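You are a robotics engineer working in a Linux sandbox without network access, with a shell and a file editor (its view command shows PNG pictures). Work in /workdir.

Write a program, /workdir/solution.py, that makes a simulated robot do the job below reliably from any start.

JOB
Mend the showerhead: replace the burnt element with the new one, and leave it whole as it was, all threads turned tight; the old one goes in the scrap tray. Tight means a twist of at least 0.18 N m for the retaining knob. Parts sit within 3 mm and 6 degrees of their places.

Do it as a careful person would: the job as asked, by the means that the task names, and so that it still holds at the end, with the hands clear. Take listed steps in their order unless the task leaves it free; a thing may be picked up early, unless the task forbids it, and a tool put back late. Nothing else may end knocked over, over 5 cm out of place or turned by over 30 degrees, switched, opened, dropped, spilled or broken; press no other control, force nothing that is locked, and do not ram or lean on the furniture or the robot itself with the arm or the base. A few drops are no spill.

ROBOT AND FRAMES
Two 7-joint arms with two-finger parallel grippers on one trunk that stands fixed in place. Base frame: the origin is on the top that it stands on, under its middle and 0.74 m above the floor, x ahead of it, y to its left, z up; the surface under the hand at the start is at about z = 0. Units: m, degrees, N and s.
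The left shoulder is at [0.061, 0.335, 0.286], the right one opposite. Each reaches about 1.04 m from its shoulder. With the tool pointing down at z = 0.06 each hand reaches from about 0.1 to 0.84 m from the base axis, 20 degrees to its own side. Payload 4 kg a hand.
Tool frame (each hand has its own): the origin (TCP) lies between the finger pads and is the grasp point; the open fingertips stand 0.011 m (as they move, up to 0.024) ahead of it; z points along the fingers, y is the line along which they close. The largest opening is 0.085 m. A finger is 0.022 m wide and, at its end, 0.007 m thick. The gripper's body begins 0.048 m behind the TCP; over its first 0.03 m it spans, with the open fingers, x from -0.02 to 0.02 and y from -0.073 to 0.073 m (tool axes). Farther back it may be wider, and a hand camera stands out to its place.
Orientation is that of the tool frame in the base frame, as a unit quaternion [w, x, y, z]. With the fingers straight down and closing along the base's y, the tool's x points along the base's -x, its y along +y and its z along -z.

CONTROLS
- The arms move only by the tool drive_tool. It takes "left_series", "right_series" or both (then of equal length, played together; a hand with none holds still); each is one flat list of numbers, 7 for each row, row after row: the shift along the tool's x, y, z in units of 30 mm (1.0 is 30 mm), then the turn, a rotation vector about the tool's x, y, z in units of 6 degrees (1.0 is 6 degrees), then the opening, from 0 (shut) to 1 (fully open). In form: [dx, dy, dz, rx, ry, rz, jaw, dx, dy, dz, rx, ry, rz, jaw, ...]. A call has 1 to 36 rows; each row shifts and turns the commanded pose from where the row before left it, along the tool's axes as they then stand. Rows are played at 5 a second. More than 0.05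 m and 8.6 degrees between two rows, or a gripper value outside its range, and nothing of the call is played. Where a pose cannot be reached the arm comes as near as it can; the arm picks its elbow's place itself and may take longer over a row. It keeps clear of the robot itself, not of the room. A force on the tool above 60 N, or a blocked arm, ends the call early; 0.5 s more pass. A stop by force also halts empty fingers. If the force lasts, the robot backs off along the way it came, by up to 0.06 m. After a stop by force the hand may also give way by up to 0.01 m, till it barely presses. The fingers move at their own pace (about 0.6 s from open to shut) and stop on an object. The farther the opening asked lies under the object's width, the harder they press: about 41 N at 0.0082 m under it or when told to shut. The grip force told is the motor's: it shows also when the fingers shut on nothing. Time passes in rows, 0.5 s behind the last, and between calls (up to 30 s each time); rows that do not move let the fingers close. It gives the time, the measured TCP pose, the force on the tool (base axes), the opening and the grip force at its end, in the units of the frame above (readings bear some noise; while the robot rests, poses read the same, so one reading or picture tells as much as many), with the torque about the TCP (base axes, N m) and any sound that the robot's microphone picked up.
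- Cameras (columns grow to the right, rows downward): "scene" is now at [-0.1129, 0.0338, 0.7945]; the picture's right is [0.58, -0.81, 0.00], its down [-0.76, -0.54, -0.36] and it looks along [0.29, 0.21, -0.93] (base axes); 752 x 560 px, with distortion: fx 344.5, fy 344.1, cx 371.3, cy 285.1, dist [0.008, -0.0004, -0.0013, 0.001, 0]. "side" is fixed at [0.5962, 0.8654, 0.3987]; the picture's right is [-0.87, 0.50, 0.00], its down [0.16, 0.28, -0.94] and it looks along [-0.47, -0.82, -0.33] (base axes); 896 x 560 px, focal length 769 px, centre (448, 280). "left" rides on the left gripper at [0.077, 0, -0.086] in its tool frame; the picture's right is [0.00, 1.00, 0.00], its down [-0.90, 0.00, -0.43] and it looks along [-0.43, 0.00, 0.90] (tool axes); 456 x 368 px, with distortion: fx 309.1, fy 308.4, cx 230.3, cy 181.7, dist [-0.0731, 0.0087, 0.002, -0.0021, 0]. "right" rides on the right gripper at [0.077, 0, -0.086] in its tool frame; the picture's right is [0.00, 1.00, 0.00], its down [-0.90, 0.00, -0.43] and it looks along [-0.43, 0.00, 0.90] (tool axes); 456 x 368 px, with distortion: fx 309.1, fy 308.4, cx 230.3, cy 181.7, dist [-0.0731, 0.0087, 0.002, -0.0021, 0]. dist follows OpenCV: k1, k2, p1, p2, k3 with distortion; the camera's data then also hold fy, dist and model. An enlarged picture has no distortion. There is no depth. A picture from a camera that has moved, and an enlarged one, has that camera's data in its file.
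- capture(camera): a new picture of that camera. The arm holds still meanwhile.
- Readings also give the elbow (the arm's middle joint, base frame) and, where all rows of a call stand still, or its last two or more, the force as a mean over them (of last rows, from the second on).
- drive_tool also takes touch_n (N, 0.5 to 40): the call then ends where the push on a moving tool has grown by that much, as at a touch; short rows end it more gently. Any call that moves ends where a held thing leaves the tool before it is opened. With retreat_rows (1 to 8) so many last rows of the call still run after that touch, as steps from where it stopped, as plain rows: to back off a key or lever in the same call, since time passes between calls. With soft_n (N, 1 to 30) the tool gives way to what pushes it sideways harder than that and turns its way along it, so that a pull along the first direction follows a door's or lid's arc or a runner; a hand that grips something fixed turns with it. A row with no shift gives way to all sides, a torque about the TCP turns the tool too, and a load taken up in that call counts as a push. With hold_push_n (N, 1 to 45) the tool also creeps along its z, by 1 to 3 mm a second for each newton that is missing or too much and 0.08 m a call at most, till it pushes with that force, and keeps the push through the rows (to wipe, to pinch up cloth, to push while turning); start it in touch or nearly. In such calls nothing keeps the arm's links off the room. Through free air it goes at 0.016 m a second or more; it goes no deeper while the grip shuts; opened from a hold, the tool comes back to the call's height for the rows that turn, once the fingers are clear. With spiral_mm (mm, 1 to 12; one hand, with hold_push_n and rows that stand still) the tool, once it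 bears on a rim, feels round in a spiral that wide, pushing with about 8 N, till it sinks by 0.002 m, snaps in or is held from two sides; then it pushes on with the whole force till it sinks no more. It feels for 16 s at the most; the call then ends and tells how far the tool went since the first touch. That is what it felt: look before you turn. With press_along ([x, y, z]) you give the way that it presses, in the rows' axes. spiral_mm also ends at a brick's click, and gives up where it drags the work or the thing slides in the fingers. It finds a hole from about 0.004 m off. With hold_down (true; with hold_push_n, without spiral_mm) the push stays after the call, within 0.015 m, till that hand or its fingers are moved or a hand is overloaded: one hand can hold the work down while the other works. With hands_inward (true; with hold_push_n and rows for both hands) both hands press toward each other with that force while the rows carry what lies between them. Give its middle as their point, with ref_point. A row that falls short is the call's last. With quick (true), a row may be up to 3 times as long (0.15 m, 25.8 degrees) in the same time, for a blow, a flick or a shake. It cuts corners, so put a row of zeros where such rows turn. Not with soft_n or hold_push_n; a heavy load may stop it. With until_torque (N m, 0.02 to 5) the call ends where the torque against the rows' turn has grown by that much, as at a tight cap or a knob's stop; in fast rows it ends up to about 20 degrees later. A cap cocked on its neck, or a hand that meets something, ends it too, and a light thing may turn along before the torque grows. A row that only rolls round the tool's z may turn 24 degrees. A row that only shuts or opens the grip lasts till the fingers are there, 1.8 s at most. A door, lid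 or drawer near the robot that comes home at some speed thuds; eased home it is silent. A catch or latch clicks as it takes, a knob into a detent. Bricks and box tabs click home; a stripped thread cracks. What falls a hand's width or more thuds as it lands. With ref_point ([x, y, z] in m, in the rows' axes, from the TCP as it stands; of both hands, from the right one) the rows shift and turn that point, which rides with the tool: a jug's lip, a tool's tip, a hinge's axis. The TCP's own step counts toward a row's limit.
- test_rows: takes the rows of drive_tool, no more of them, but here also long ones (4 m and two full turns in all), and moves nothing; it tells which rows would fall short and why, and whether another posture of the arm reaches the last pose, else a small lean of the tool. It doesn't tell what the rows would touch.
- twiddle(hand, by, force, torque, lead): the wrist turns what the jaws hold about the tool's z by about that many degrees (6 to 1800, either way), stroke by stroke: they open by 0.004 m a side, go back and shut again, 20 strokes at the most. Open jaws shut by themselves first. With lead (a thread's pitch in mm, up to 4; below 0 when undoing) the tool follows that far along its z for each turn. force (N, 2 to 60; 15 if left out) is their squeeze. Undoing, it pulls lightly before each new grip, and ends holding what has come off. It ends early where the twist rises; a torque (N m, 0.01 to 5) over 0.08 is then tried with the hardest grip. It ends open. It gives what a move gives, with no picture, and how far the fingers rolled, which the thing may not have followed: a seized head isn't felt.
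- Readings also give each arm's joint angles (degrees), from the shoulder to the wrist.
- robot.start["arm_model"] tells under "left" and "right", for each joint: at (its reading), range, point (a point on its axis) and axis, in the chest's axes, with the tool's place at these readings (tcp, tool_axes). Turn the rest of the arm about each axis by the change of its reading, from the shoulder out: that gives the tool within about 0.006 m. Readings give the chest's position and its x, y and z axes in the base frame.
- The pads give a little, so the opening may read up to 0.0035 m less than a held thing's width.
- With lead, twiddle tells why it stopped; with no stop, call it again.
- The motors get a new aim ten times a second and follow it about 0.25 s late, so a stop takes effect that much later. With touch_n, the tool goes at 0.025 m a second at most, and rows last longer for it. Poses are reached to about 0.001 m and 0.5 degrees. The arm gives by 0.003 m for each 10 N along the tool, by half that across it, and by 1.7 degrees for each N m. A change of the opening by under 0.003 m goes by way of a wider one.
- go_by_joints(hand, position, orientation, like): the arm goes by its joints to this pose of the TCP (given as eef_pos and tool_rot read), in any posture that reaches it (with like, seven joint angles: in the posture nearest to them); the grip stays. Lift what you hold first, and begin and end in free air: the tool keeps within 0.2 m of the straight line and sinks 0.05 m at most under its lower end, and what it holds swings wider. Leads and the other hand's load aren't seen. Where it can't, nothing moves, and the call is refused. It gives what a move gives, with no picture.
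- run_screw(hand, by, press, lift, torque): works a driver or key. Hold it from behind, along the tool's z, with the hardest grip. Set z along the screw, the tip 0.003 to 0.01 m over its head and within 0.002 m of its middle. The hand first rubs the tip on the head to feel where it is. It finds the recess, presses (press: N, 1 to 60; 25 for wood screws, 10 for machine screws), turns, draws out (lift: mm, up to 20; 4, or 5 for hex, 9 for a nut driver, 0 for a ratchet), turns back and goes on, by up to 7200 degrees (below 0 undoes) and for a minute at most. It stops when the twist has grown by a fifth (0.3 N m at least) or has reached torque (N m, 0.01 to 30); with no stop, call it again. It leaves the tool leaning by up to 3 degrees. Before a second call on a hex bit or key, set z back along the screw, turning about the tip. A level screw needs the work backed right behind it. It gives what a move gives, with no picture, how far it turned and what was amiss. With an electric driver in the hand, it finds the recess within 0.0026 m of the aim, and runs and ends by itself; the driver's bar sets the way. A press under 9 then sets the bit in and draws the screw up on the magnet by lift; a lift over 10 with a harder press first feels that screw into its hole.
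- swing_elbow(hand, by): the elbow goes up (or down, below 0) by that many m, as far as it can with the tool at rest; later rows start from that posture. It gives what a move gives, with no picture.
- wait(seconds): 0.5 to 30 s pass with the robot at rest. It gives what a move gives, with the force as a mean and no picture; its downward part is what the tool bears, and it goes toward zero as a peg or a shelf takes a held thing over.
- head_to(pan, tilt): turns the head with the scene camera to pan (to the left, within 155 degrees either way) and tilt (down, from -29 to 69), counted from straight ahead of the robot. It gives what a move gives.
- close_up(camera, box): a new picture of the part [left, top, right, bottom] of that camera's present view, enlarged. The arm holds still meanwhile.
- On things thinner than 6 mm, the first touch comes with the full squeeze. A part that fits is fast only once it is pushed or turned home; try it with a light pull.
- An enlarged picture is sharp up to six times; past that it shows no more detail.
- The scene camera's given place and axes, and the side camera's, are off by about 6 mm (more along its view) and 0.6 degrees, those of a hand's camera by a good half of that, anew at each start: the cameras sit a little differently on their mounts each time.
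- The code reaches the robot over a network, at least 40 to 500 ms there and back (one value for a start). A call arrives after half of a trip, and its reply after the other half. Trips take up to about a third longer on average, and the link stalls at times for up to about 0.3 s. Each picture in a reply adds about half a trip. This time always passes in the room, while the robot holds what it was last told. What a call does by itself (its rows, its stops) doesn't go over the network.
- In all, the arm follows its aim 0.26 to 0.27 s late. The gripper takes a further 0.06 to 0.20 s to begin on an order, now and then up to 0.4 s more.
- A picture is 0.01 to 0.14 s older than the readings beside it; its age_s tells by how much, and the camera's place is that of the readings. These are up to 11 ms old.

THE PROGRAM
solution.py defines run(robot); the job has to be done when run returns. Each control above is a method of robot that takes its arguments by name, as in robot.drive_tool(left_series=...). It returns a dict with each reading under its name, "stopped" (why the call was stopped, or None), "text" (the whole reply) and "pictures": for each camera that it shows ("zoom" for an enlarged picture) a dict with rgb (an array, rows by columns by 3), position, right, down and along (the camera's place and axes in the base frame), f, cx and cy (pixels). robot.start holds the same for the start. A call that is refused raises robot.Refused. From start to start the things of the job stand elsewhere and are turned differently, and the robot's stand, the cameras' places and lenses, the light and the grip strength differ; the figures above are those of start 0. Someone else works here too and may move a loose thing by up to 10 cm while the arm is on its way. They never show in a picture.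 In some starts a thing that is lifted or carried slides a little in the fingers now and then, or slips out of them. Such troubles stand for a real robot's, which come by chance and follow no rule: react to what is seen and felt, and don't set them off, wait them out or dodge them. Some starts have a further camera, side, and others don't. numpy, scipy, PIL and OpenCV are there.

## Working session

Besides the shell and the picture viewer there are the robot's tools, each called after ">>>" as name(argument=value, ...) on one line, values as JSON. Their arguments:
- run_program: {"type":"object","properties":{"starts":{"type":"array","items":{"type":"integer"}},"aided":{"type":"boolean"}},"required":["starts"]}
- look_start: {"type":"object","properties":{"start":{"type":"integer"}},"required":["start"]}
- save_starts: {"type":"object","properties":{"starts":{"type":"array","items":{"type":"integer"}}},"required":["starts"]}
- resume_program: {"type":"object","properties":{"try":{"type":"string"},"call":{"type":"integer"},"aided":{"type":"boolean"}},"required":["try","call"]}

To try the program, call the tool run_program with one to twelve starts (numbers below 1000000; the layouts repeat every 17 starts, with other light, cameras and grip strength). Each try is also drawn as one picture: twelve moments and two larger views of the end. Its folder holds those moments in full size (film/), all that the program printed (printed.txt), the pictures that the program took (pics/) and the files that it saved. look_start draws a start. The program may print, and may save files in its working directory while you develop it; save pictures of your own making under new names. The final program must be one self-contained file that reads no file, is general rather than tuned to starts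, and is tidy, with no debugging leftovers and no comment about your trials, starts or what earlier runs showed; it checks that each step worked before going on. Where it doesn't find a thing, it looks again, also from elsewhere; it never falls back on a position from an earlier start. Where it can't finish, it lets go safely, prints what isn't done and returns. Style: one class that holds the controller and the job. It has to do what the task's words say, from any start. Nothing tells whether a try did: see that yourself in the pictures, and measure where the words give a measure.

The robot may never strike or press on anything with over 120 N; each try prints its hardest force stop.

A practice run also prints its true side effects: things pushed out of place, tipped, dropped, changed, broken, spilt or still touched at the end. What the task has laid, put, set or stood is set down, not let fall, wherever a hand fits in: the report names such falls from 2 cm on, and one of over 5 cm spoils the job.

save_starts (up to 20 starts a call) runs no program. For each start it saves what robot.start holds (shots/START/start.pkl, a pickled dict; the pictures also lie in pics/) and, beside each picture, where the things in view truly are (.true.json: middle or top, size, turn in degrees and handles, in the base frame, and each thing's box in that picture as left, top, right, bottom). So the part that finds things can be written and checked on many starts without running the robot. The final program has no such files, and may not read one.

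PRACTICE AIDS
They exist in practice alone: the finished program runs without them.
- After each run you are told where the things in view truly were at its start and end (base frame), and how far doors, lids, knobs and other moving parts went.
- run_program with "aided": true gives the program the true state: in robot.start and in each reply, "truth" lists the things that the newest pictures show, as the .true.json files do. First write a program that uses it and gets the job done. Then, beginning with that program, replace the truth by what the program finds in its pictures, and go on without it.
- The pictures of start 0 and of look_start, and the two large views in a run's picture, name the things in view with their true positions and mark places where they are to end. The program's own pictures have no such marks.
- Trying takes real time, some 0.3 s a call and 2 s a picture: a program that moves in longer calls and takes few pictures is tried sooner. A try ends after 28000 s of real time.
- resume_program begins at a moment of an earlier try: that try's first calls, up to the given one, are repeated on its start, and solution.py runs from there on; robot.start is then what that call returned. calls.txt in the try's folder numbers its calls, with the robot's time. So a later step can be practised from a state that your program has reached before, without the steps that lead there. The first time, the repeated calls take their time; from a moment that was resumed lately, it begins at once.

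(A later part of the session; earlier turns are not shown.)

```bash
cd /workdir && cat src/a_head.py src/c_plan.py
```

```text
"""Mend the showerhead: swap its burnt element for the new one and build it up again.

One hand (the worker) takes the parts off the rod, sets them on free places of the
table and puts them back. The other hand (the holder) steadies the showerhead by its
pipe while the knob is turned and while the burnt element is pulled.

A pose is [x, y, z, yaw, tilt]: the TCP, the turn about the vertical (180 puts the
hand's camera on the side away from the robot; it is never wrapped) and the lean about
the line along which the fingers close. Lengths are in m, angles in degrees.
"""
import copy
import itertools
from functools import partial
from types import SimpleNamespace

import cv2
import numpy as np
from scipy import ndimage, optimize
from scipy.spatial.distance import cdist

HANDS = ("left", "right")
OTHER = {"left": "right", "right": "left"}
SIDE = {"left": 1.0, "right": -1.0}
UP = np.array([0.0, 0.0, 1.0])
FULL_OPENING = 0.085
MAX_ROWS = 36
TRAVEL_HEIGHT = 0.15          # fingertips and loads pass over the showerhead at this height
HOVER_HEIGHT = 0.20           # the TCP waits and looks over the rod at this height
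ELBOW_CHOICES = (0.0, 0.10, -0.10, 0.20)      # how far the elbow may be put to the outer side
GRASP_TILTS = (0.0, 15.0, -15.0, 30.0, -30.0, 40.0, -40.0)
TRAY_TILTS = (0.0, 10.0, -10.0, 20.0, -20.0)
TURNING_TILTS = (50.0, -40.0, 60.0, -30.0)    # from these the hand can make a quarter turn
TILT_RANGE = (-48.0, 68.0)
LOWEST_GRIP = 0.028           # the fingertips clear the table with the TCP at this height
HIGH_GRIP = 0.043             # and at this one the rim of a tray
LOOK_HEIGHT = 0.13            # of the TCP, for a close look at a fallen part
MOST_TILT = 10.0              # a part that leans more in the fingers is set down and taken anew
MOST_SLIDE = 0.015            # how far a part can slide down in the fingers and still be held
FINGER_ROOM = 0.015           # how much wider than a part the fingers open
TRIES = 5                     # for each step of the job
SHOULDER_ROOM = 0.086         # a hand that goes up or down keeps this far from the other arm's column
TIP_AHEAD = 0.0235            # from the TCP to the fingertips

# Balls (x, y, z, radius) that cover a hand, in its tool frame, and the camera post.
HAND_BALLS = np.array([
    [0, 0.023, 0.008, 0.015], [0, -0.023, 0.008, 0.015],
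    [0, 0.034, -0.024, 0.022], [0, -0.034, -0.024, 0.022],
    [0, 0.040, -0.058, 0.026], [0, -0.040, -0.058, 0.026],
    [0, 0, -0.088, 0.042], [0, 0, -0.130, 0.044], [-0.034, 0, -0.102, 0.030],
    [0.050, 0, -0.112, 0.022], [0.085, 0, -0.097, 0.027],
    [0.052, 0.024, -0.160, 0.026], [0.052, -0.024, -0.160, 0.026],
    [0, 0, -0.180, 0.046], [0, 0, -0.240, 0.046]])
POST_BALLS = np.array(
    [[0, 0, 0.025, 0.055], [0.030, 0, 0.080, 0.042], [-0.030, 0, 0.080, 0.042]]
    + [[-0.26 * (z - 0.09), 0, z, 0.032] for z in np.arange(0.13, 0.80, 0.05)])

# Poses (x, y, z, turn, tilt) from which the left hand looks at the table; the right one mirrors them.
SURVEYS = (
    ((0.40, 0.36, 0.38, 0.0, 12.0), (0.38, 0.11, 0.38, 0.0, 15.0), (0.25, 0.12, 0.38, 0.0, 12.0)),
    ((0.30, 0.62, 0.36, 70.0, 10.0), (0.33, 0.40, 0.36, -30.0, 0.0), (0.30, 0.20, 0.36, 30.0, 0.0),
     (0.22, 0.00, 0.36, -50.0, 10.0), (0.14, 0.10, 0.36, -80.0, 0.0)))

# The map of the table: its corner, cell size and cells, and the heights that it tells apart.
MAP_CORNER = np.array([-0.10, -0.60])
MAP_CELL = 0.005
MAP_SHAPE = (170, 260)
MAP_LEVELS = np.array([0.012, 0.025, 0.04, 0.055, 0.07, 0.09, 0.11, 0.135, 0.16, 0.19, 0.225, 0.27])
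OPEN_LEVELS = np.array([0.0, 0.012, 0.025, 0.04, 0.055])
CLUTTER_HEIGHT = 0.07
TRAY_HEIGHT = 0.024
TRAY_FLOOR = 0.004
LEAFLET_FROM = 0.36
LEAFLET_SLOPE = 1.4
LEAFLET_HEIGHT = 0.27

# The showerhead's pipe and thread.
PIPE_HEIGHT = 0.022
PIPE_END = 0.127
PIPE_GRIP = (0.085, 0.030)    # the holder's TCP: distance from the rod, height
PIPE_APPROACH = 0.13
PIPE_WIDTH = 0.024
PIPE_OPENING = 0.051
HOLDER_WAY = 0.28             # this far from the rod, the holder is low over the table
MOST_SHIFT = 0.036            # how far the showerhead may be slid from where it was found, to make room
ROD_TOP = 0.128
THREAD_START = 0.1235         # the height of the knob's foot where the thread takes
SEAT_TOLERANCE = 0.003
KNOB_TOLERANCE = 0.0055       # the knob's ribs blur its height in a picture
PITCH = 0.00125
MOST_TURNS = 11.0
ROLL_STEP = 12.0
THREAD_TURN = 32.0            # the thread takes within this turn
THREAD_SEARCHES = ((0.0016, 5), (0.003, 8))      # radius and number of the places tried round the rod's middle
ROD_SEARCH = 0.002 * np.array([[0, 0], [0, 0], [1, 0], [-1, 0], [0, 1], [0, -1]])      # the same for the other parts
SEATING_TORQUE = 0.22
LAST_TURN = 12.0              # the knob is tightened by three such turns
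TIGHT_TORQUE = 0.22

COVERS = ("rose", "strainer", "chamber")      # what lies between the knob and the element, from the top

# The parts. radius, height: outline; seat: height of the foot on the showerhead;
# grip: TCP above the foot; width: between the pads.
PARTS = {
    "knob": SimpleNamespace(radius=0.016, height=0.018, seat=0.116, grip=0.027, width=0.032),
    "rose": SimpleNamespace(radius=0.055, height=0.050, seat=0.066, grip=0.063, width=0.032),
    "strainer": SimpleNamespace(radius=0.043, height=0.016, seat=0.082, grip=0.029, width=0.022),
    "chamber": SimpleNamespace(radius=0.024, height=0.052, seat=0.030, grip=0.058, width=0.048),
    "burnt element": SimpleNamespace(radius=0.016, height=0.044, seat=0.030, grip=0.054, width=0.032),
    "new element": SimpleNamespace(radius=0.016, height=0.044, seat=0.030, grip=0.054, width=0.032),
}

# Colours, counted from that of the table: the logs of red and of blue over green, their tolerance,
# and the least and the most of the log of green.
COLOURS = {
    "table": (0.0, 0.0, 0.09, -0.65, 1.0), "nearly table": (0.0, 0.0, 0.16, -0.9, 1.0),
    "blue": (-0.24, 0.28, 0.22, -1.2, 1.0),
    "pale": (0.22, -0.12, 0.14, -0.45, 2.0), "grey": (0.17, -0.06, 0.11, -0.8, 0.6),
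    "dark": (0.3, -0.12, 0.25, -3.0, -0.2),
    "red": (1.02, -0.2, 0.26, -2.0, 1.0), "yellow": (0.43, -1.25, 0.28, -2.0, 1.0)}
GOOD_FIT = 0.5                # for a thing at its expected place
ROD_FIT = 0.58                # for a part on the rod, where the others have edges like its own
SURE_FIT = 0.66               # for a thing found anywhere
FALLEN_FIT = 0.55             # for the contour of a part that may lie in any way
CAMERA_DOUBT = [-0.012, -0.006, 0.0, 0.006, 0.012]      # how far off in height things may seem before calibration
HELD_LEANS = (0.0, -3.0, 3.0, -7.0, 7.0, -12.0, 12.0, -18.0, 18.0)      # the knob is too low to show a lean
TILT_DOUBT = 0.05             # a held part counts as tipped only if that fits this much better

# What the things look like. sections: (z, radius, z, radius) of the solid pieces, from the foot up;
# rings: (z, radius) of the edges; face: (z, inner and outer radius) of a top face of the given colour.
SHAPES = {
    "knob": SimpleNamespace(
        sections=[(0.0, 0.0158, 0.015, 0.0158)], rings=[(0.0, 0.0158), (0.015, 0.0158), (0.018, 0.0119)],
        face=(0.018, 0.002, 0.011), colour="blue"),
    "rose": SimpleNamespace(
        sections=[(0.0, 0.055, 0.033, 0.0537), (0.038, 0.016, 0.050, 0.016)],
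        rings=[(0.0, 0.055), (0.033, 0.0537), (0.050, 0.016), (0.050, 0.0048)],
        face=(0.038, 0.027, 0.043), colour="pale", dots=(0.038, np.array([0.023, 0.031, 0.039, 0.046]))),
    "strainer": SimpleNamespace(
        sections=[(0.0, 0.043, 0.004, 0.043), (0.004, 0.011, 0.016, 0.011)],
        rings=[(0.004, 0.043), (0.016, 0.011), (0.016, 0.0052)], face=(0.004, 0.016, 0.040), colour="grey"),
    "chamber": SimpleNamespace(
        sections=[(0.0, 0.024, 0.052, 0.024)], rings=[(0.0, 0.024), (0.052, 0.024), (0.052, 0.0058)],
        face=(0.052, 0.010, 0.020), colour="blue"),
    "burnt element": SimpleNamespace(
        sections=[(0.0, 0.016, 0.044, 0.016)], rings=[(0.0, 0.016), (0.044, 0.016), (0.044, 0.005)],
        face=(0.044, 0.008, 0.013), colour="dark"),
    "new element": SimpleNamespace(
        sections=[(0.0, 0.016, 0.005, 0.016), (0.005, 0.015, 0.030, 0.015), (0.030, 0.016, 0.044, 0.016)],
        rings=[(0.0, 0.016), (0.030, 0.016), (0.044, 0.016), (0.044, 0.005)],
        face=(0.044, 0.008, 0.013), colour="pale"),
    "body": SimpleNamespace(
        sections=[(0.0, 0.055, 0.030, 0.055), (0.030, 0.004, 0.1265, 0.004)],
        rings=[(0.066, 0.055), (0.066, 0.050), (0.128, 0.003)], face=(0.066, 0.0515, 0.0535), colour="pale"),
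    "pipe": SimpleNamespace(
        sections=[(0.055, 0.012, 0.099, 0.012), (0.099, 0.015, 0.115, 0.015)],
        rings=[(0.099, 0.015), (0.115, 0.015)]),
}

# The parts that can topple, with the edges (z, radius) that tell their ends apart.
END_MARKS = {"knob": [(0.0, 0.0045), (0.018, 0.0119)], "chamber": [(0.0, 0.0208), (0.052, 0.0058)],
             "burnt element": [(0.044, 0.005)], "new element": [(0.005, 0.016), (0.007, 0.016), (0.009, 0.016)]}

    # ------------------------------------------------------------------ planning

    def other_arm(self, hand):
        return self.balls(OTHER[hand], self.joints(OTHER[hand]))

    def travel_height(self, hand):
        held = self.held[hand]
        return TRAVEL_HEIGHT + (PARTS[held.name].grip + 0.005 if held else TIP_AHEAD)

    def is_clear(self, hand, postures, other, room=None):
        covers = [self.balls(hand, posture) for posture in postures]
        return (all(self.robot_gap(balls, other) > 0.003 for balls in covers)
                and (room is None or all(self.room_gap(room, balls[11:-1]) > 0.003 for balls in covers)))

    def is_relaxed(self, hand, joints):
        """Whether the elbow is about upward and the upper arm not twisted far."""
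        return abs(self.elbow_offset(hand, joints)) < 0.17 and abs(joints[2]) < np.radians(95.0)

    def in_reach(self, hand, poses):
        """Ask the robot whether the arm gets through these poses."""
        some = poses[::-(len(poses) // MAX_ROWS + 1)][::-1]
        rows = self.series(hand, some, [self.jaw[hand]] * len(some))
        return "fall short" not in self.robot.test_rows(**{hand + "_series": rows})["text"]

    def route(self, hand, goal, onward):
        """The poses of a way up, over the table and down to the goal from which the hand can go onward; else None."""
        start, base, top = self.aim[hand], self.arms[hand].base, self.travel_height(hand)
        room, other = self.room(), self.other_arm(hand)
        above_start, above_goal = self.raised(start, max(start[2], top)), self.raised(goal, max(goal[2], top))
        if np.linalg.norm(goal[:2] - start[:2]) < 0.02 and np.abs(goal[3:] - start[3:]).max() < 1.0:
            above_start, above_goal = (self.raised(pose, max(start[2], goal[2])) for pose in (start, goal))
            room = None
        middle = (above_start + above_goal) / 2.0
        wide = np.r_[base + 0.38 * self.heading(self.bearing(middle[:2] - base)), middle[2:]]
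        for detour in ([], [wide], [middle + [0.08, 0.0, 0.04, 0.0, 0.0]]):
            corners = [above_start, *detour, above_goal]
            rise, sink = self.line(start, above_start), self.line(above_goal, goal)
            level = sum((self.line(a, b) for a, b in zip(corners, corners[1:])), [])
            if level:
                rise, level = rise + rise[-1:], level + (level[-1:] if sink else [])
            poses = rise + level + sink
            whole_way = poses + self.line(goal, onward)
            postures = self.trace(hand, self.joints(hand), whole_way)
            if postures == [] or (
                    postures and self.is_relaxed(hand, postures[-1]) and self.is_clear(hand, postures, other)
                    and self.is_clear(hand, postures[len(rise):len(rise) + len(level)], other, room)
                    and self.in_reach(hand, whole_way)):
                return poses
        return None

    def travel_by_joints(self, hand, goal, onward, elbows):
        """Go to the goal from high above, with the elbow at the first of the given offsets that suits."""
        top = self.travel_height(hand) + 0.06
        above_goal, other = self.raised(goal, max(goal[2], top)), self.other_arm(hand)
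        down = self.line(above_goal, goal)
        whole_way = [above_goal, *down, *self.line(goal, onward)]
        for elbow_out in elbows:
            joints = self.posture(hand, above_goal, elbow_out)
            postures = None if joints is None else self.trace(hand, joints, whole_way)
            if postures and self.is_clear(hand, postures, other):
                start = self.aim[hand]
                stretched = self.trace(hand, self.joints(hand), self.line(start, self.raised(start, top))) is None
                self.move_to_height(hand, max(start[2], self.travel_height(hand) if stretched else top))
                if self.go_by_joints(hand, above_goal, joints):
                    self.drive(hand, down + [goal])
                    return True
        return False

    def try_travel(self, hand, goal, onward):
        """Go to the goal, in a posture from which the hand can go on to the pose onward. Tell if there was a way."""
        poses = self.route(hand, goal, onward)
        if poses is None:
            return self.travel_by_joints(hand, goal, onward, ELBOW_CHOICES)
        self.drive(hand, poses + poses[-1:])
        return True

    def travel(self, hand, goal, onward=None):
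        if not self.try_travel(hand, goal, goal if onward is None else onward):
            raise RuntimeError(f"the {hand} hand has no free way to {np.round(goal[:2], 2)}")

    def go_to_rest(self, hand):
        rest = self.rest_pose(hand)
        if np.linalg.norm(self.aim[hand] - rest) > 0.01 and not self.travel_by_joints(hand, rest, rest, [0.0]):
            self.travel(hand, rest)

    def best_pose(self, hand, choices, room):
        """Of pairs of a cost and a pose, the cheapest that the hand can get down to, with room to spare; else None."""
        other = self.balls(OTHER[hand], self.posture(OTHER[hand], self.rest_pose(OTHER[hand])))
        fixed = np.vstack([other, POST_BALLS, self.balls(hand, self.joints(hand))[:5]])
        ranked = []
        for cost, pose in choices:
            axes = self.tool_axes(pose)
            balls = np.c_[pose[:3] + HAND_BALLS[:, :3] @ axes.T, HAND_BALLS[:, 3]]
            reach = np.linalg.norm(pose[:3] - 0.3095 * axes[:, 2] - self.arms[hand].points[1])
            beside = np.linalg.norm(balls[2:, :2] - self.arms[OTHER[hand]].base, axis=1) - balls[2:, 3]
            gap = min(self.room_gap(room, balls), self.gap(balls, fixed) - 0.006, beside.min() - SHOULDER_ROOM)
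            if 0.255 < reach < 0.72 and gap > 0.0 and (balls[2:, 2] - balls[2:, 3]).min() > 0.004:
                ranked.append((cost + 60.0 * max(0.025 - gap, 0.0), len(ranked), pose))
        for cost, _, pose in sorted(ranked)[:15]:
            high = self.raised(pose, max(pose[2], TRAVEL_HEIGHT + 0.07))
            for elbow_out in ELBOW_CHOICES:
                joints = self.posture(hand, high, elbow_out)
                postures = None if joints is None else self.trace(hand, joints, [high] + self.line(high, pose))
                if postures and self.is_clear(hand, postures, other):
                    return cost, pose
        return None

    def pose_choices(self, hand, place, height, like=None, tilts=(0.0,)):
        """Poses over a place with their costs: best is a relaxed wrist, or a yaw like the given one."""
        middle = self.facing_out(hand, place)
        like = middle + 20.0 * SIDE[hand] if like is None else like
        return [(abs(yaw - like) / 90.0 + abs(tilt) / 15.0, np.array([*place[:2], height, yaw, tilt]))
                for yaw in like + 15.0 * np.arange(-24, 25) if abs(yaw - middle) < 168.0 for tilt in tilts]

    def over_rod(self, hand, like=None):
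        """The pose in which a hand hovers over the rod and can go on down to the element; else None."""
        lowest = PARTS["burnt element"].seat + PARTS["burnt element"].grip
        found = self.best_pose(hand, self.pose_choices(hand, self.rod, lowest, like), self.room(["showerhead"]))
        return None if found is None else self.raised(found[1], HOVER_HEIGHT)

    def pipe_pose(self, lean, back=0.0):
        pose = np.array([*(self.rod + PIPE_GRIP[0] * self.heading(self.pipe)), PIPE_GRIP[1], self.pipe + 180.0, -lean])
        pose[:3] -= back * self.tool_axes(pose)[:, 2]
        return pose

    def roll_sweep(self, hand, joints, pose, room, other):
        """For each yaw that the worker can take over the rod: its balls when hovering, at knob and at element."""
        heights = [HOVER_HEIGHT] + [PARTS[name].seat + PARTS[name].grip for name in ("knob", "burnt element")]
        middle = self.facing_out(hand, pose)
        sweep = {}
        for way in (1, -1):
            turned = joints
            for steps in itertools.count(0 if way > 0 else 1):
                yaw = pose[3] + way * steps * ROLL_STEP
                postures = self.trace(hand, turned, [np.array([*self.rod, z, yaw, 0.0]) for z in heights])
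                if postures is None or abs(yaw - middle) > 190.0:
                    break
                turned = postures[0]
                covers = [self.balls(hand, posture) for posture in postures]
                if self.robot_gap(covers[0], other) < 0.003:
                    break
                sweep[way * steps] = (yaw, covers, [self.room_gap(room, balls[17:-1]) for balls in covers])
        return [sweep[key] for key in sorted(sweep)]

    def plan_hold(self, worker, joints, pose):
        """How the other hand best holds the pipe while the worker, hovering in this posture, works at the rod."""
        holder = OTHER[worker]
        room, solid_room = self.room(["showerhead"]), self.room(["showerhead", "clutter"])
        resting = self.posture(holder, self.rest_pose(holder))
        sweep = self.roll_sweep(worker, joints, pose, room, self.balls(holder, resting))
        if not sweep:
            return None
        yaws = np.array([yaw for yaw, _, _ in sweep])
        plans = []
        for elbow_out, lean in itertools.product((0.0, 0.10, 0.17, 0.22, 0.26), (36.0, 30.0, 25.0)):
            near = self.pipe_pose(lean, PIPE_APPROACH)
            high = self.raised(near, TRAVEL_HEIGHT + TIP_AHEAD + 0.06)
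            entry = self.posture(holder, high, elbow_out)
            inward = None if entry is None else self.trace(
                holder, entry, self.line(high, near) + self.line(near, self.pipe_pose(lean)))
            if inward is None:
                continue
            way_in = [self.balls(holder, posture) for posture in [*np.linspace(resting, entry, 8), *inward]]
            if any(self.robot_gap(balls, POST_BALLS) < 0.003 or self.room_gap(solid_room, balls[11:-1]) < -0.012
                   for balls in way_in):
                continue
            table_gap = min(self.room_gap(room, balls[11:-1]) for balls in way_in)
            holding, way_in = way_in[-1], np.vstack(way_in)
            gaps = np.array([[min(self.robot_gap(balls, other), free + 0.01)
                              for balls, other, free in zip(covers, (way_in, holding, holding), frees)]
                             for _, covers, frees in sweep])
            runs, count = ndimage.label(gaps[:, 1] > 0.008)
            for run in range(1, count + 1):
                inside = np.flatnonzero(runs == run)
                waiting = np.minimum(gaps[inside].min(axis=1), 0.03) - 2e-5 * np.abs(yaws[inside] - pose[3])
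                wait = inside[np.argmax(waiting)]
                while len(inside) > 21 or (len(inside) > 13 and gaps[inside[[0, -1]], 1].min() < 0.016):
                    ends = inside[[0, -1]]
                    worth = np.minimum(gaps[ends, 1], 0.04) - 1e-5 * np.abs(yaws[ends] - yaws[wait]) + (ends == wait)
                    inside = inside[1:] if worth[0] < worth[1] else inside[:-1]
                stroke = yaws[inside[-1]] - yaws[inside[0]]
                if stroke >= 60.0 and waiting.max() > 0.004:
                    score = (min(stroke, 200.0) / 100.0 + 40.0 * waiting.max() + 60.0 * min(table_gap, 0.012)
                             + 20.0 * min(gaps[inside, 1].min(), 0.025) - 1.5 * elbow_out)
                    plans.append(SimpleNamespace(score=score, holder=holder, elbow_out=elbow_out, lean=lean,
                                                 wait_yaw=yaws[wait], stroke=(yaws[inside[0]], yaws[inside[-1]])))
        return max(plans, key=lambda plan: plan.score, default=None)

    def hold_merit(self, worker):
        """How well the hands could work together with this one at the rod; minus infinity if not at all."""
        hover = self.over_rod(worker)
        joints = None if hover is None else self.posture(worker, hover)
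        plan = None if joints is None else self.plan_hold(worker, joints, hover)
        return plan.score if plan else -np.inf

    def room_merit(self, rod, loose):
        """The same for the better worker, if the rod and the loose parts stood at these places."""
        imagined = copy.copy(self)
        imagined.rod, imagined.loose = rod, loose
        return max(map(imagined.hold_merit, HANDS))
```

```bash
cd /workdir && cat src/f_look.py
```

```text
    # ------------------------------------------------------------------- looking

    def look_around(self, hand, poses):
        """Pictures from a hand's place of rest and from those of the poses that it can reach."""
        self.go_to_rest(OTHER[hand])
        self.go_to_rest(hand)
        yield self.capture(hand)
        for x, y, z, turn, tilt in poses:
            pose = np.array([x, y * SIDE[hand], z, 180.0 + turn * SIDE[hand], tilt])
            way = self.route(hand, pose, pose)
            if way is not None:
                self.drive(hand, way + [pose])
                yield self.capture(hand)

    def look_again(self, hand):
        """Pictures from where the hand is, from higher up, and then from all over the table."""
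        yield self.capture(hand)
        start = self.aim[hand]
        for aside in (0.0, 0.08, -0.08):
            pose = self.raised(start + np.r_[aside * self.heading(start[3] + 90.0), 0.0, 0.0, -start[4]], 0.33)
            way = self.route(hand, pose, pose)
            if way is not None:
                self.drive(hand, way + [pose])
                yield self.capture(hand)
        for poses in SURVEYS:
            for looker in (hand, OTHER[hand]):
                yield from self.look_around(looker, poses)

    def find_showerhead(self, view):
        """The merit of the fit, the place of the rod and the direction of the pipe; else None."""
        name = self.top_shape()
        if "knob" in self.stack:
            knob = self.find(view, "knob", PARTS["knob"].seat)
            found = knob and self.confirm(view, name, self.seat(name, knob.foot), 0.012)
        else:
            found = self.find(view, name, self.seat(name)[2])
        if not found or found.score < SURE_FIT:
            return None
        pipe, merit = self.fit_pipe(view, found.foot)
        return (self.merit(found) + merit, found.foot[:2], pipe) if merit > 0.1 else None

    def find_loose(self, view, name):
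        """The fit of a part that stands on the table or in a tray; else None."""
        found = self.find(view, name, TRAY_FLOOR / 2.0)
        if not found or found.score < SURE_FIT:
            return None
        found.foot[2] = TRAY_FLOOR / 2.0
        return found

    def find_scrap_tray(self, view):
        cells = self.find_tray(view, "red")
        return cells if cells is not None and self.depth(cells).max() > 0.042 else None

    def shows_scrap(self, view):
        """Whether a picture shows the scrap tray with something in it as dark and as large as the burnt element."""
        tray = self.find_scrap_tray(view)
        if tray is None:
            return False
        inside = self.map_points()[self.depth(tray) > 0.008]
        points = np.c_[inside, np.full(len(inside), TRAY_HEIGHT)]
        points = points[self.visible(view, points, self.fingers(view))]
        return np.sum(self.sample(self.coloured(view, "dark"), self.project(view, points)) > 0.5) > 15

    def survey(self):
        """Find the showerhead, the new element and the scrap tray, and map the table."""
        for hand in HANDS:
            self.move_to_height(hand, max(self.aim[hand][2], 0.36))
        for hand in sorted(HANDS, key=lambda hand: -SIDE[hand] * self.aim[hand][1]):
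            self.go_to_rest(hand)
        views = []
        for poses in SURVEYS:
            for hand in HANDS:
                views += self.look_around(hand, poses)
                self.learn_table_colour(hand, [view for view in views if view.hand == hand])
            heads = list(filter(None, map(self.find_showerhead, views)))
            if heads:
                _, self.rod, self.pipe = max(heads, key=lambda head: head[0])
                self.found_at = self.rod
            elements = list(filter(None, (self.find_loose(view, "new element") for view in views)))
            trays = [cells for cells in map(self.find_scrap_tray, views) if cells is not None]
            if heads and elements and trays:
                self.loose["new element"] = max(elements, key=self.merit).foot
                self.tray = max(trays, key=np.sum)
                for view in views:
                    self.add_to_map(view)
                return
        things = (("the showerhead", heads), ("the new element", elements), ("the scrap tray", trays))
        raise RuntimeError(" and ".join(name for name, found in things if not found) + " could not be found")

    def search_for(self, hand, name, finder):
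        """What the finder makes of the first picture that shows the thing."""
        for view in self.look_again(hand):
            found = finder(view)
            if found is not None:
                return found
        raise RuntimeError(f"the {name} could not be found")

    def calibrate(self, hand, name, foot):
        """Look at a thing from two heights and several sides, to learn where the camera sits on the hand."""
        start, views = self.aim[hand], []
        middle, radius = foot + SHAPES[name].face[0] * UP, max(radius for _, radius in SHAPES[name].rings) + 0.018
        for rise, turn in ((0.06, 0.0), (0.0, 0.0), (0.0, 64.0), (0.0, -64.0)):
            for share in (1.0, 0.5):
                pose = start + share * np.array([0.0, 0.0, rise, turn, 0.0])
                way = self.route(hand, pose, pose)
                if way is not None:
                    self.drive(hand, way + [pose])
                    views.append(self.close_up(hand, middle, radius))
                    break
        self.travel(hand, start)
        mount = self.fit_mount(hand, views, name, foot)
        if mount is not None:
            self.mount[hand] = mount

    def top_shape(self):
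        return "rose" if "rose" in self.stack else "body"

    def measure_rod(self, radius=0.07):
        """Measure the rod's place from where the worker is. Give the picture, or None if the rod is not there."""
        name = self.top_shape()
        view = self.close_up(self.worker, np.r_[self.rod, SHAPES[name].face[0] + self.seat(name)[2]], radius)
        found = self.confirm(view, name, self.seat(name), 0.016)
        if found:
            self.rod = found.foot[:2]
        return view if found else None

    def follow_showerhead(self):
        _, self.rod, self.pipe = self.search_for(self.worker, "showerhead", self.find_showerhead)
        self.found_at = self.rod

    def hover_pose(self):
        """The pose in which the worker hovers over the rod."""
        pose = self.over_rod(self.worker, self.rod_yaw)
        if pose is None:
            hand, self.worker = self.worker, None
            raise RuntimeError(f"the {hand} hand can not get at the showerhead")
        self.rod_yaw = pose[3]
        return self.raised(pose, self.hover_height(self.worker))

    def hover_height(self, hand):
        return max(HOVER_HEIGHT, self.travel_height(hand))

    def view_showerhead(self):
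        """Bring the worker over the showerhead and measure it. A wide load stays aside, out of the camera's way."""
        hand = self.worker
        radius = PARTS[self.held[hand].name].radius if self.held[hand] else 0.0
        for _ in range(3):
            self.go_to_rest(OTHER[hand])
            hover = self.hover_pose()
            aside = hover + np.r_[(radius + 0.015) * self.heading(hover[3]), 0.0, 0.0, 0.0]
            if radius < 0.03 or not self.try_travel(hand, aside, hover):
                self.travel(hand, hover, self.raised(hover, PARTS["new element"].seat + PARTS["new element"].grip))
            if not self.measure_rod():
                self.follow_showerhead()
            elif hand in self.mount:
                return
            else:
                self.calibrate(hand, self.top_shape(), self.seat(self.top_shape()))
        raise RuntimeError("the showerhead could not be measured")

    def find_on_rod(self, name):
        """Look for a part on the rod, from other sides too if need be. Give its foot, or None."""
        hand, part = self.worker, PARTS[name]
        self.go_to_rest(OTHER[hand])
        for turn in (60.0, -120.0, 60.0):
            self.travel(hand, self.hover_pose())
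            self.measure_rod()
            foot = self.foot_on_rod(self.close_up(hand, self.seat(name) + part.height * UP, part.radius + 0.015), name)
            if foot is not None:
                return foot
            self.rod_yaw += turn
        return None

    def find_lost(self):
        """Look for the part that has left the fingers: first on the rod, and then on the table."""
        hand, name = self.lost
        under_hand = self.aim[hand][:3] * [1.0, 1.0, 0.0]
        self.loose.pop(name, None)
        self.fallen.pop(name, None)
        self.stack += [] if name in self.stack else [name]
        if self.find_on_rod(name) is None:
            self.stack.remove(name)
            self.find_on_table(hand, name, under_hand)
        self.lost = None

    def look_choices(self, hand, place, turn):
        """Poses, with their costs, from which a hand's camera looks at a place from the side and above."""
        lens, like, choices = self.lenses[hand], self.facing_out(hand, place) + turn * SIDE[hand], []
        for height in (LOOK_HEIGHT, HOVER_HEIGHT):
            for cost, pose in self.pose_choices(hand, place, height, like, (0.0, -15.0)):
                eye, sight = (self.tool_axes(pose) @ np.c_[lens.origin, lens.axes[:, 2]]).T
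                pose[:2] -= (eye - sight * (height + eye[2] - TRAY_HEIGHT) / sight[2])[:2]
                choices.append((cost + 10.0 * height, pose))
        return choices

    def view_fallen(self, name, place):
        """Look closely at a place where a part may lie in any way. Note how it lies, and tell whether it is there."""
        for hand, turn in ((self.worker, 20.0), (self.worker, -100.0), (OTHER[self.worker], 20.0)):
            choice = self.best_pose(hand, self.look_choices(hand, place, turn), self.room())
            if choice is None:
                continue
            self.go_to_rest(OTHER[hand])
            self.jaw[hand] = 1.0
            matches = self.try_travel(hand, choice[1], choice[1]) and self.find_fallen(self.capture(hand), name)
            for match in matches or []:
                found = self.tell_ends(self.close_up(hand, match.place + 0.02 * UP, 0.045), name, match)
                if found:
                    self.loose[name], self.fallen[name] = found.place, found.axis
                    return True
        return False

    def find_on_table(self, hand, name, likely):
        """Look for a part that has fallen: at a likely place, then all over and closely at whatever seems to be it."""
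        def finder(view):
            for match in self.find_fallen(view, name):
                if all(np.linalg.norm(match.place - place) > 0.02 for place in tried):
                    tried.append(match.place)
                    if self.view_fallen(name, match.place):
                        return match
            return None

        tried = []
        if name not in END_MARKS:
            self.loose[name] = self.search_for(hand, name, partial(self.find_loose, name=name)).foot
        elif not self.view_fallen(name, likely):
            self.search_for(hand, name, finder)

    def view_pipe(self):
        """Measure the showerhead with its pipe from above, and end over the rod with the elbow up."""
        hand = self.worker
        for _ in range(3):
            self.go_to_rest(OTHER[hand])
            hover = self.hover_pose()
            high = self.raised(hover + np.r_[0.04 * self.heading(self.pipe), 0.0, 0.0, 0.0], 0.27)
            if not self.travel_by_joints(hand, high, hover, ELBOW_CHOICES):
                self.travel(hand, high, hover)
            view = self.measure_rod(radius=0.13)
            pipe, merit = self.fit_pipe(view, self.rod) if view else (None, 0.0)
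            if merit > 0.1:
                self.pipe = pipe
                return self.view_showerhead()
            self.follow_showerhead()
        raise RuntimeError("the showerhead's pipe could not be measured")

    def is_bare(self, hand, place, radius):
        """Look at the table round a place, and enter in the map what stands there."""
        distance = np.linalg.norm(self.map_points() - place[:2], axis=-1)
        taken = self.strange_cells(self.capture(hand)) & (distance < radius + 0.03)
        self.open_at &= ~taken
        self.covered |= taken
        self.update_ground()
        return np.sum(taken & (distance < radius)) < 3
```

```bash
cd /workdir && cat src/g_handle.py
```

```text
    # ---------------------------------------------------------- handling the parts

    @staticmethod
    def grip_height(name, tilt):
        """The TCP's height over a part's foot; a leaning hand reaches deeper."""
        return PARTS[name].grip - 0.00023 * abs(tilt)

    @staticmethod
    def half_height(name, axis):
        """How high a part's middle is over its lowest point."""
        return PARTS[name].height / 2.0 * abs(axis[2]) + PARTS[name].radius * np.hypot(*axis[:2])

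    def resting_foot(self, name, place, axis):
        """Where the foot of a part is that rests with its middle over this place."""
        return place + self.half_height(name, axis) * UP - PARTS[name].height / 2.0 * axis

    def leaning_axis(self, hand, yaw, lean):
        """The held part's axis at this yaw, with the hand leaning this much more than for carrying it."""
        return self.tool_axes([0.0, 0.0, 0.0, yaw, self.upright_tilt(hand) + lean]) @ self.held[hand].axis

    def holds(self, hand, width):
        return abs(self.state[hand + "_width"] - width) < 0.0045

    def grasp(self, hand, name, foot):
        """Grasp an upright part, as the hand is now turned."""
        yaw, tilt = self.aim[hand][3:]
        self.grasp_at(hand, name, np.r_[foot + self.grip_height(name, tilt) * UP, yaw, tilt], foot, UP)

    def grasp_at(self, hand, name, pose, foot, axis):
        """Come down to a pose, and shut the fingers on a part that has this foot and axis."""
        part, held_axis = PARTS[name], self.tool_axes(pose).T @ axis
        width = part.height if abs(held_axis[1]) > 0.5 else part.width
        self.jaw[hand] = (width + FINGER_ROOM) / FULL_OPENING
        middle = foot + part.height / 2.0 * axis
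        top = max(middle[2] + self.half_height(name, axis), ROD_TOP if name in self.stack else 0.0)
        self.ease_down(hand, self.raised(pose, max(pose[2] + 0.028, top + TIP_AHEAD + 0.004)))
        if self.move(hand, pose, step=0.005, touch_n=6.0) and self.aim[hand][2] > pose[2] + 0.002:
            raise RuntimeError(f"the fingers met something on the way down to the {name}")
        self.set_jaw(hand, 0.0)
        if not self.holds(hand, width):
            self.set_jaw(hand, width + FINGER_ROOM)
            raise RuntimeError(f"the fingers missed the {name}")
        tcp, tool = self.measured(hand)
        held_foot = tool.T @ (middle - tcp) * [1.0, 0.0, 1.0] - part.height / 2.0 * held_axis
        self.held[hand] = SimpleNamespace(name=name, foot=held_foot, axis=held_axis, width=width)

    def let_go(self, hand):
        """Open the fingers, and tell where the part's foot stands."""
        foot = self.held_pose(hand)[0]
        width, self.held[hand] = self.held[hand].width, None
        self.set_jaw(hand, width + FINGER_ROOM)
        return foot

    def upright_tilt(self, hand):
        """The hand's tilt at which what it holds stands upright. A part held by its ends lies at any tilt."""
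        x, y, z = self.held[hand].axis
        return np.degrees(np.arctan2(x, -z)) if abs(y) < 0.5 else 0.0

    def carrying_pose(self, hand, foot, yaw, lean=0.0):
        """The pose in which the held part has its foot at this place."""
        pose = np.array([0.0, 0.0, 0.0, yaw, self.upright_tilt(hand) + lean])
        pose[:3] = foot - self.tool_axes(pose) @ self.held[hand].foot
        return pose

    def resting_pose(self, hand, place, yaw, lean):
        """The pose in which the held part, leaning this much, rests on a place."""
        foot = self.resting_foot(self.held[hand].name, place, self.leaning_axis(hand, yaw, lean))
        return self.carrying_pose(hand, foot, yaw, lean)

    def lower(self, hand, pose, slowly_from):
        """Lower the held part to the pose, slowly from this far above. Tell how much higher it came to rest."""
        self.ease_down(hand, self.raised(pose, pose[2] + slowly_from))
        self.move(hand, self.raised(pose, pose[2] - MOST_SLIDE), step=0.004, touch_n=4.0)
        return self.measured(hand)[0][2] - pose[2]

    def set_down(self, hand, place, yaw, lean):
        """Set the held part on a place. If it rests too high, as on some other thing, keep it and tell False."""
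        name = self.held[hand].name
        seen = hand in self.mount and name not in self.fallen and self.fit_held(hand)
        if self.lower(hand, self.resting_pose(hand, place, yaw, lean), 0.025) > (0.005 if seen else MOST_SLIDE):
            return False
        axis = self.leaning_axis(hand, yaw, lean)
        self.loose[name] = np.r_[(self.let_go(hand) + PARTS[name].height / 2.0 * axis)[:2], place[2]]
        if name in self.fallen or axis[2] < 0.5:
            self.fallen[name] = axis
        return True

    def lift(self, hand, foot_height):
        rise = foot_height - self.held_pose(hand)[0][2]
        self.move_to_height(hand, self.aim[hand][2] + max(rise, 0.0), step=0.008)

    def reach_for(self, hand, name, tilts):
        """The cost and the pose for grasping a loose part; else None."""
        foot = self.loose[name]
        like = self.parked_yaw.get((hand, name))
        choices = [choice for tilt in tilts
                   for choice in self.pose_choices(hand, foot, foot[2] + self.grip_height(name, tilt), like, [tilt])]
        return (self.best_pose(hand, choices, self.room([name]))
                or self.best_pose(hand, [(cost + 2.0, pose) for cost, pose in choices], self.room([name, "clutter"])))

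    def hover_over(self, hand, name, pose):
        """Go over a loose part, so low that a leaning hand's camera has it in view. Give its fit, or None."""
        foot, part = self.loose[name], PARTS[name]
        in_view = pose[2] + 0.06 / max(np.sin(np.radians(-pose[4])), 0.1)
        self.go_to_rest(OTHER[hand])
        self.travel(hand, self.raised(pose, min(HOVER_HEIGHT, in_view)), pose)
        view = self.close_up(hand, foot + part.height * UP, part.radius + 0.03)
        return self.confirm(view, name, foot, 0.016, [-0.001, 0.001] if hand in self.mount else None)

    def pick_up(self, hand, name, pose):
        """Look at a loose part and take it, unless it turns out to be elsewhere."""
        expected, found = self.loose[name], self.hover_over(hand, name, pose)
        if found and hand not in self.mount:
            self.calibrate(hand, name, np.r_[found.foot[:2], expected[2]])
            found = self.hover_over(hand, name, pose)
        if not found:
            self.lost = (hand, name)
            found = self.search_for(hand, name, partial(self.find_loose, name=name))
            self.lost, self.loose[name] = None, found.foot
            if np.linalg.norm(found.foot[:2] - expected[:2]) > 0.008:
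                return
            found = self.hover_over(hand, name, pose) or found
        foot = np.r_[found.foot[:2], np.clip(found.foot[2], 0.0, TRAY_FLOOR)]
        self.grasp(hand, name, foot)
        del self.loose[name]
        self.lift(hand, foot[2] + 0.03)

    def fetch(self, hand, name):
        """Take a loose part with the hand upright. One that can't be had so is first put on a free place."""
        for _ in range(5):
            if self.held[OTHER[hand]]:
                self.park(OTHER[hand], taker=hand)
            if self.held[hand] and (self.held[hand].name != name or abs(self.upright_tilt(hand)) > MOST_TILT):
                self.park(hand, taker=hand)
            if self.held[hand]:
                return
            upright = self.reach_for(hand, name, [0.0])
            options = [(upright[0] - 1.5, hand, upright[1])] if upright else []
            if not upright or upright[0] > 1.5:
                for helper, extra in ((hand, 0.0), (OTHER[hand], 1.0)):
                    found = self.reach_for(helper, name, GRASP_TILTS)
                    options += [(found[0] + extra, helper, found[1])] if found else []
            if not options:
                raise RuntimeError(f"neither hand can get at the {name}")
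            _, helper, pose = min(options, key=lambda option: option[0])
            self.pick_up(helper, name, pose)
        raise RuntimeError(f"the {name} could not be picked up")

    def free_place(self, hand, taker, lean):
        """The place and yaw for setting the held part on the bare table, off the holder's way and in taker's reach."""
        name, points, room = self.held[hand].name, self.map_points(), self.room()
        part = PARTS[name]
        spare = self.depth(self.open_at[0] & (self.heights() == 0.0)) - part.radius
        from_rod, from_way = self.showerhead_distance(HOLDER_WAY)
        crowding = np.maximum(0.028 - spare, 0.0) + np.maximum(0.075 + part.radius - from_way, 0.0)
        cost = 3.0 * from_rod + 50.0 * crowding + 10.0 * spare
        cost[(spare < 0.01) | (from_way < 0.035 + part.radius) | (points[..., 0] < 0.02 + part.radius)] = np.inf
        if "new element" in self.loose:
            cost[np.linalg.norm(points - self.loose["new element"][:2], axis=-1) < 0.06 + part.radius] = np.inf
        best = (np.inf, None, None)
        while cost.min() < best[0]:
            cell = np.unravel_index(cost.argmin(), MAP_SHAPE)
            place, place_cost = np.r_[points[cell], 0.0], cost[cell]
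            cost[np.linalg.norm(points - place[:2], axis=-1) < 0.025] = np.inf
            choices = [(effort, self.resting_pose(hand, place, pose[3], lean))
                       for effort, pose in self.pose_choices(hand, place, 0.0)]
            found = self.best_pose(hand, choices, room)
            axis = self.leaning_axis(hand, found[1][3], lean) if found else UP
            taken = found and self.best_pose(taker, self.pose_choices(taker, place, part.grip) if axis[2] > 0.5
                                             else self.turning_choices(taker, name, place, axis), room)
            if taken and place_cost + taken[0] + found[0] < best[0]:
                best = (place_cost + taken[0] + found[0], place, found[1][3])
        if best[1] is None:
            raise RuntimeError(f"there is no free place for the {name}")
        return best[1:]

    def park(self, hand, taker):
        """Set the held part down on a free place: upright if the hand can lean that far, else on its side or top."""
        name, tilt = self.held[hand].name, self.upright_tilt(hand)
        lean = next(lean for lean in (0.0, 90.0, -90.0, 180.0, -180.0) if TILT_RANGE[0] < tilt + lean < TILT_RANGE[1])
        for _ in range(5):
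            place, yaw = self.free_place(hand, taker, lean)
            pose = self.resting_pose(hand, place, yaw, lean)
            self.go_to_rest(OTHER[hand])
            if (self.try_travel(hand, self.raised(pose, self.hover_height(hand)), pose)
                    and self.is_bare(hand, place, PARTS[name].radius + 0.005)
                    and self.set_down(hand, place, yaw, lean)):
                self.parked_yaw[hand, name] = yaw
                return
            self.open_at[0] &= np.linalg.norm(self.map_points() - place[:2], axis=-1) > PARTS[name].radius
        raise RuntimeError(f"the {name} could not be set down")

    def is_scrapped(self, name):
        return name == "burnt element" and name in self.loose and self.tray[self.map_cells(self.loose[name])]

    def reach_tray(self, hand):
        """The cost and the pose for standing the burnt element in the scrap tray; else None."""
        depth = self.depth(self.tray)
        height = TRAY_FLOOR + PARTS["burnt element"].grip
        inner = np.argwhere(depth > min(0.04, depth.max() - 0.008))
        cells = [tuple(cell) for cell in inner if not np.any(cell % 2)]
        choices = [(cost + 30.0 * (depth.max() - depth[cell]), pose) for cell in cells[::len(cells) // 12 + 1]
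                   for cost, pose in self.pose_choices(hand, self.map_points()[cell], height, None, TRAY_TILTS)[::2]]
        return self.best_pose(hand, choices, self.room(["burnt element"]))

    # --------------------------------------------------- standing up a fallen part

    def poses_along(self, hand, place, height, direction, tilts):
        """Poses over a place, with their costs, in which the fingers close at right angles to a direction."""
        middle = self.facing_out(hand, place)
        choices = self.pose_choices(hand, place, height, middle + self.wrap(self.bearing(direction) - middle), tilts)
        return [(abs(pose[3] - middle) / 90.0 + 0.4 * tilts.index(pose[4]), pose) for _, pose in choices
                if abs(self.heading(pose[3] + 90.0) @ direction[:2]) < 0.1]

    def turning_choices(self, hand, name, place, axis):
        """The same for a grasp from which a fallen part can be turned. Best is a hand that leans to the part's top."""
        height = place[2] + max(LOWEST_GRIP, self.half_height(name, axis) + 0.008)
        half_width = PARTS[name].radius if abs(axis[2]) > 0.5 else PARTS[name].height / 2.0
        choices = []
        for cost, pose in self.poses_along(hand, place, height, axis, TURNING_TILTS):
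            leaning = np.sign(pose[4]) * self.heading(pose[3])
            pose[:2] += max(LOWEST_GRIP - half_width, 0.008) * leaning
            choices.append((cost + 4.0 * (leaning @ axis[:2] < -0.5), pose))
        return choices

    def lifting_choices(self, hand, name, place, axis):
        """The same for taking it away from a tight spot. The fingers stay high, and take a lying part by its ends."""
        height = place[2] + (PARTS[name].height + 0.008 if abs(axis[2]) > 0.5 else HIGH_GRIP)
        choices = self.poses_along(hand, place, height, np.cross(axis, UP), GRASP_TILTS)
        for _, pose in choices:
            pose[:2] -= 0.015 * self.tool_axes(pose)[:2, 2]
        return choices

    def reach_fallen(self, name):
        """Go over a fallen part, to turn it or, if it is hemmed in, to take it away. Give the hand and its grasp."""
        place, axis = self.loose[name], self.fallen[name]
        for choices, without, leeway in ((self.turning_choices, [name], 0.0),
                                         (self.lifting_choices, [name, "clutter"], 0.01)):
            for hand in (self.worker, OTHER[self.worker]):
                found = self.best_pose(hand, choices(hand, name, place + leeway * UP, axis), self.room(without))
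                if found:
                    pose = self.raised(found[1], found[1][2] - leeway)
                    self.go_to_rest(OTHER[hand])
                    if self.try_travel(hand, self.raised(pose, HOVER_HEIGHT), pose):
                        return hand, pose
        raise RuntimeError(f"neither hand can get at the fallen {name}")

    def stand_up(self, name):
        """Turn a fallen part, a quarter turn at a time, till it is seen to stand upright."""
        for _ in range(6):
            for hand in HANDS:
                if self.held[hand]:
                    self.park(hand, taker=hand)
            if not self.view_fallen(name, self.loose[name]):
                self.lost = (self.worker, name)
                raise RuntimeError(f"the {name} is not where it was")
            place, axis = self.loose[name], self.fallen[name]
            if axis[2] > 0.5 or self.is_scrapped(name):
                del self.fallen[name]
                return
            hand, pose = self.reach_fallen(name)
            self.grasp_at(hand, name, pose, self.resting_foot(name, place, axis), axis)
            del self.loose[name]
            self.move_to_height(hand, self.aim[hand][2] + 0.03, step=0.008)
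        raise RuntimeError(f"the {name} could not be stood up")

    # ----------------------------------------------------------- holding the pipe

    def shift_showerhead(self):
        """Slide the showerhead by its top part to the place nearby where the hands have the most room."""
        hand, name = self.worker, self.stack[-1]
        from_rod, from_pipe = self.showerhead_distance()
        outline, room = self.map_points()[(from_rod < 0.055) | (from_pipe < 0.015)], self.room(["showerhead"])[0]
        goals = [self.found_at + MOST_SHIFT * self.heading(angle) for angle in range(0, 360, 30)]
        goals = [goal for goal in goals if room[self.map_cells(outline + goal - self.rod)].min() > 0.005]
        merits = [self.room_merit(goal, {}) for goal in goals]
        if max(merits, default=-np.inf) > -np.inf:
            self.view_showerhead()
            self.grasp(hand, name, self.seat(name))
            shift = goals[np.argmax(merits)] - self.rod
            self.move(hand, self.aim[hand] + np.r_[shift, 0.0, 0.0, 0.0], step=0.004, touch_n=15.0)
            self.rod = self.let_go(hand)[:2]

    def make_room(self):
        """Clear the loose parts from the holder's way; if they are not what hinders, shift the showerhead."""
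        hand, from_way = self.worker, self.showerhead_distance(HOLDER_WAY)[1]
        if self.room_merit(self.rod, self.loose) > -np.inf:
            return
        if self.held[hand]:
            self.park(hand, taker=hand)
        if self.room_merit(self.rod, {}) == -np.inf:
            return self.shift_showerhead()
        gaps = {name: from_way[self.map_cells(place)] - PARTS[name].radius for name, place in self.loose.items()}
        for name in sorted(gaps, key=gaps.get):
            if name != "burnt element" and self.room_merit(self.rod, self.loose) == -np.inf:
                self.fetch(hand, name)
                self.park(hand, taker=hand)

    def hold_pipe(self):
        """Take the pipe with the other hand while the worker waits over the rod."""
        hand, holder = self.worker, OTHER[self.worker]
        self.view_pipe()
        plan = self.plan_hold(hand, self.joints(hand), self.aim[hand])
        if plan is None:
            self.make_room()
            self.worker = None
            raise RuntimeError("the hands have no room to work at the showerhead together")
        self.move(hand, np.r_[self.rod, HOVER_HEIGHT, plan.wait_yaw, 0.0])
        self.jaw[holder] = PIPE_OPENING / FULL_OPENING
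        planned, grip = self.rod, self.pipe_pose(plan.lean)
        plan.retreat = self.pipe_pose(plan.lean, PIPE_APPROACH)
        if not self.travel_by_joints(holder, plan.retreat, grip, [plan.elbow_out]):
            raise RuntimeError(f"the {holder} hand has no free way to the pipe")
        self.hold = plan
        if not self.measure_rod() or np.linalg.norm(self.rod - planned) > 0.004:
            raise RuntimeError("the showerhead has been moved")
        self.move(holder, self.pipe_pose(plan.lean, 0.04))
        if self.move(holder, grip, step=0.006, touch_n=6.0):
            raise RuntimeError("the fingers met something on the way to the pipe")
        if abs(self.set_jaw(holder, 0.0) - PIPE_WIDTH) > 0.004:
            raise RuntimeError("the fingers missed the pipe")
        view = self.measure_rod()
        if not view:
            raise RuntimeError("the showerhead could not be measured")
        return view

    def release_pipe(self):
        """Raise the worker to where it waits, and take the holder away."""
        hand, holder = OTHER[self.hold.holder], self.hold.holder
        waiting = np.r_[self.aim[hand][:3], self.hold.wait_yaw, self.aim[hand][4]]
        self.move(hand, waiting)
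        self.move_to_height(hand, max(waiting[2], self.hover_height(hand)), step=0.03)
        self.set_jaw(holder, PIPE_OPENING)
        self.move(holder, self.hold.retreat, step=0.03)
        self.hold = None
        self.go_to_rest(holder)

    # ------------------------------------------------------------------ the knob

    def grasp_knob(self, view):
        """Take the knob where the picture shows it on its thread. Give its place."""
        foot = self.foot_on_rod(view, "knob")
        if foot is None:
            raise RuntimeError("the knob is not on the rod")
        foot[2] = np.clip(foot[2], PARTS["knob"].seat, THREAD_START)
        self.grasp(self.worker, "knob", foot)
        self.held[self.worker].foot = PARTS["knob"].grip * UP
        return foot

    def turn_knob(self, foot, yaw, step=ROLL_STEP, **options):
        """Turn the held knob along its thread. Give its new place, and whether the torque ended the turn."""
        hand = self.worker
        start = self.aim[hand][3]
        yaws = np.linspace(start, yaw, 1 + int(np.ceil(abs(yaw - start) / step - 1e-6)))
        follow = self.carrying_pose(hand, foot + PITCH * (yaw - start) / 360.0 * UP, yaw)
        stopped = self.drive(hand, [*(self.carrying_pose(hand, foot, turned) for turned in yaws), follow], **options)
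        return foot + PITCH * (self.aim[hand][3] - start) / 360.0 * UP, stopped

    def regrip_knob(self, foot, yaw):
        """Open the fingers, roll the hand to this yaw and take the knob again, in its middle."""
        hand, grip, width = self.worker, PARTS["knob"].grip, PARTS["knob"].width
        start = np.r_[foot + grip * UP, self.aim[hand][3], 0.0]
        roll = [self.aim[hand], *self.line(self.aim[hand], start), start,
                *self.line(start, np.r_[start[:3], yaw, 0.0], turn=ROLL_STEP)]
        self.held[hand] = None
        self.drive(hand, roll + roll[-1:] * 2, [(width + FINGER_ROOM) / FULL_OPENING] * len(roll) + [0.0] * 2)
        if not self.holds(hand, width):
            raise RuntimeError("the fingers missed the knob")
        self.held[hand] = SimpleNamespace(name="knob", foot=grip * UP, axis=-UP, width=width)

    def knob_is_on_thread(self):
        """Try the held knob with a light pull."""
        hand = self.worker
        rest = self.aim[hand]
        for rise in (0.002, 0.004):
            self.drive(hand, [self.raised(rest, rest[2] + rise)] * 3)
            pull = -self.mean_force(hand)[2]
            if pull > 3.0:
                break
        self.drive(hand, [rest])
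        return pull > 3.0

    def lift_knob(self):
        """Lift the held knob off the rod if its thread lets it go. Tell whether it is off."""
        hand = self.worker
        rest = self.aim[hand]
        if self.knob_is_on_thread() or self.move_to_height(hand, rest[2] + 0.016, step=0.003, touch_n=5.0):
            self.move(hand, rest, step=0.004)
            return False
        return True

    def tighten_knob(self, foot):
        """Turn the seated knob on, slowly, as far as the pads take it along. Tell whether it measures tight."""
        hand, (low, high) = self.worker, self.hold.stroke
        if self.aim[hand][3] < low + 3.0 * LAST_TURN:
            self.regrip_knob(foot, min(low + 5.0 * LAST_TURN, high))
        twists = []
        for _ in range(3):
            self.drive(hand, self.line(self.aim[hand], self.aim[hand] - [0.0, 0.0, 0.0, LAST_TURN, 0.0], turn=4.0))
            twists.append(self.state[hand + "_ft_torque"][2])
        return np.median(twists) >= TIGHT_TORQUE

    def try_thread(self, place, yaw):
        """Set the held knob on the rod at this place and turn it under a light push. Tell whether the thread took."""
        hand, foot = self.worker, np.r_[place, THREAD_START]
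        rest = self.lower(hand, self.carrying_pose(hand, foot, yaw), 0.014)
        pressed = max(min(rest - 0.0015, -0.001), rest - 0.005)
        self.turn_knob(foot + pressed * UP, yaw - THREAD_TURN, step=8.0)
        self.move_to_height(hand, self.measured(hand)[0][2])
        if self.knob_is_on_thread():
            return True
        self.lift(hand, THREAD_START + 0.014)
        return False

    def start_thread(self):
        """Get the held knob onto its thread, trying round the rod's middle if need be."""
        hand = self.worker
        yaw = max(self.hold.wait_yaw, self.hold.stroke[0] + THREAD_TURN)
        for radius, count in THREAD_SEARCHES:
            self.move(hand, np.r_[self.rod, HOVER_HEIGHT, yaw, 0.0], step=0.008, still=1)
            self.measure_rod()
            self.fit_held(hand)
            places = [self.rod] + [self.rod + radius * self.heading(yaw + 360.0 * k / count) for k in range(count)]
            if any(self.try_thread(place, yaw) for place in places):
                return
        raise RuntimeError("the knob did not take on the thread")
```

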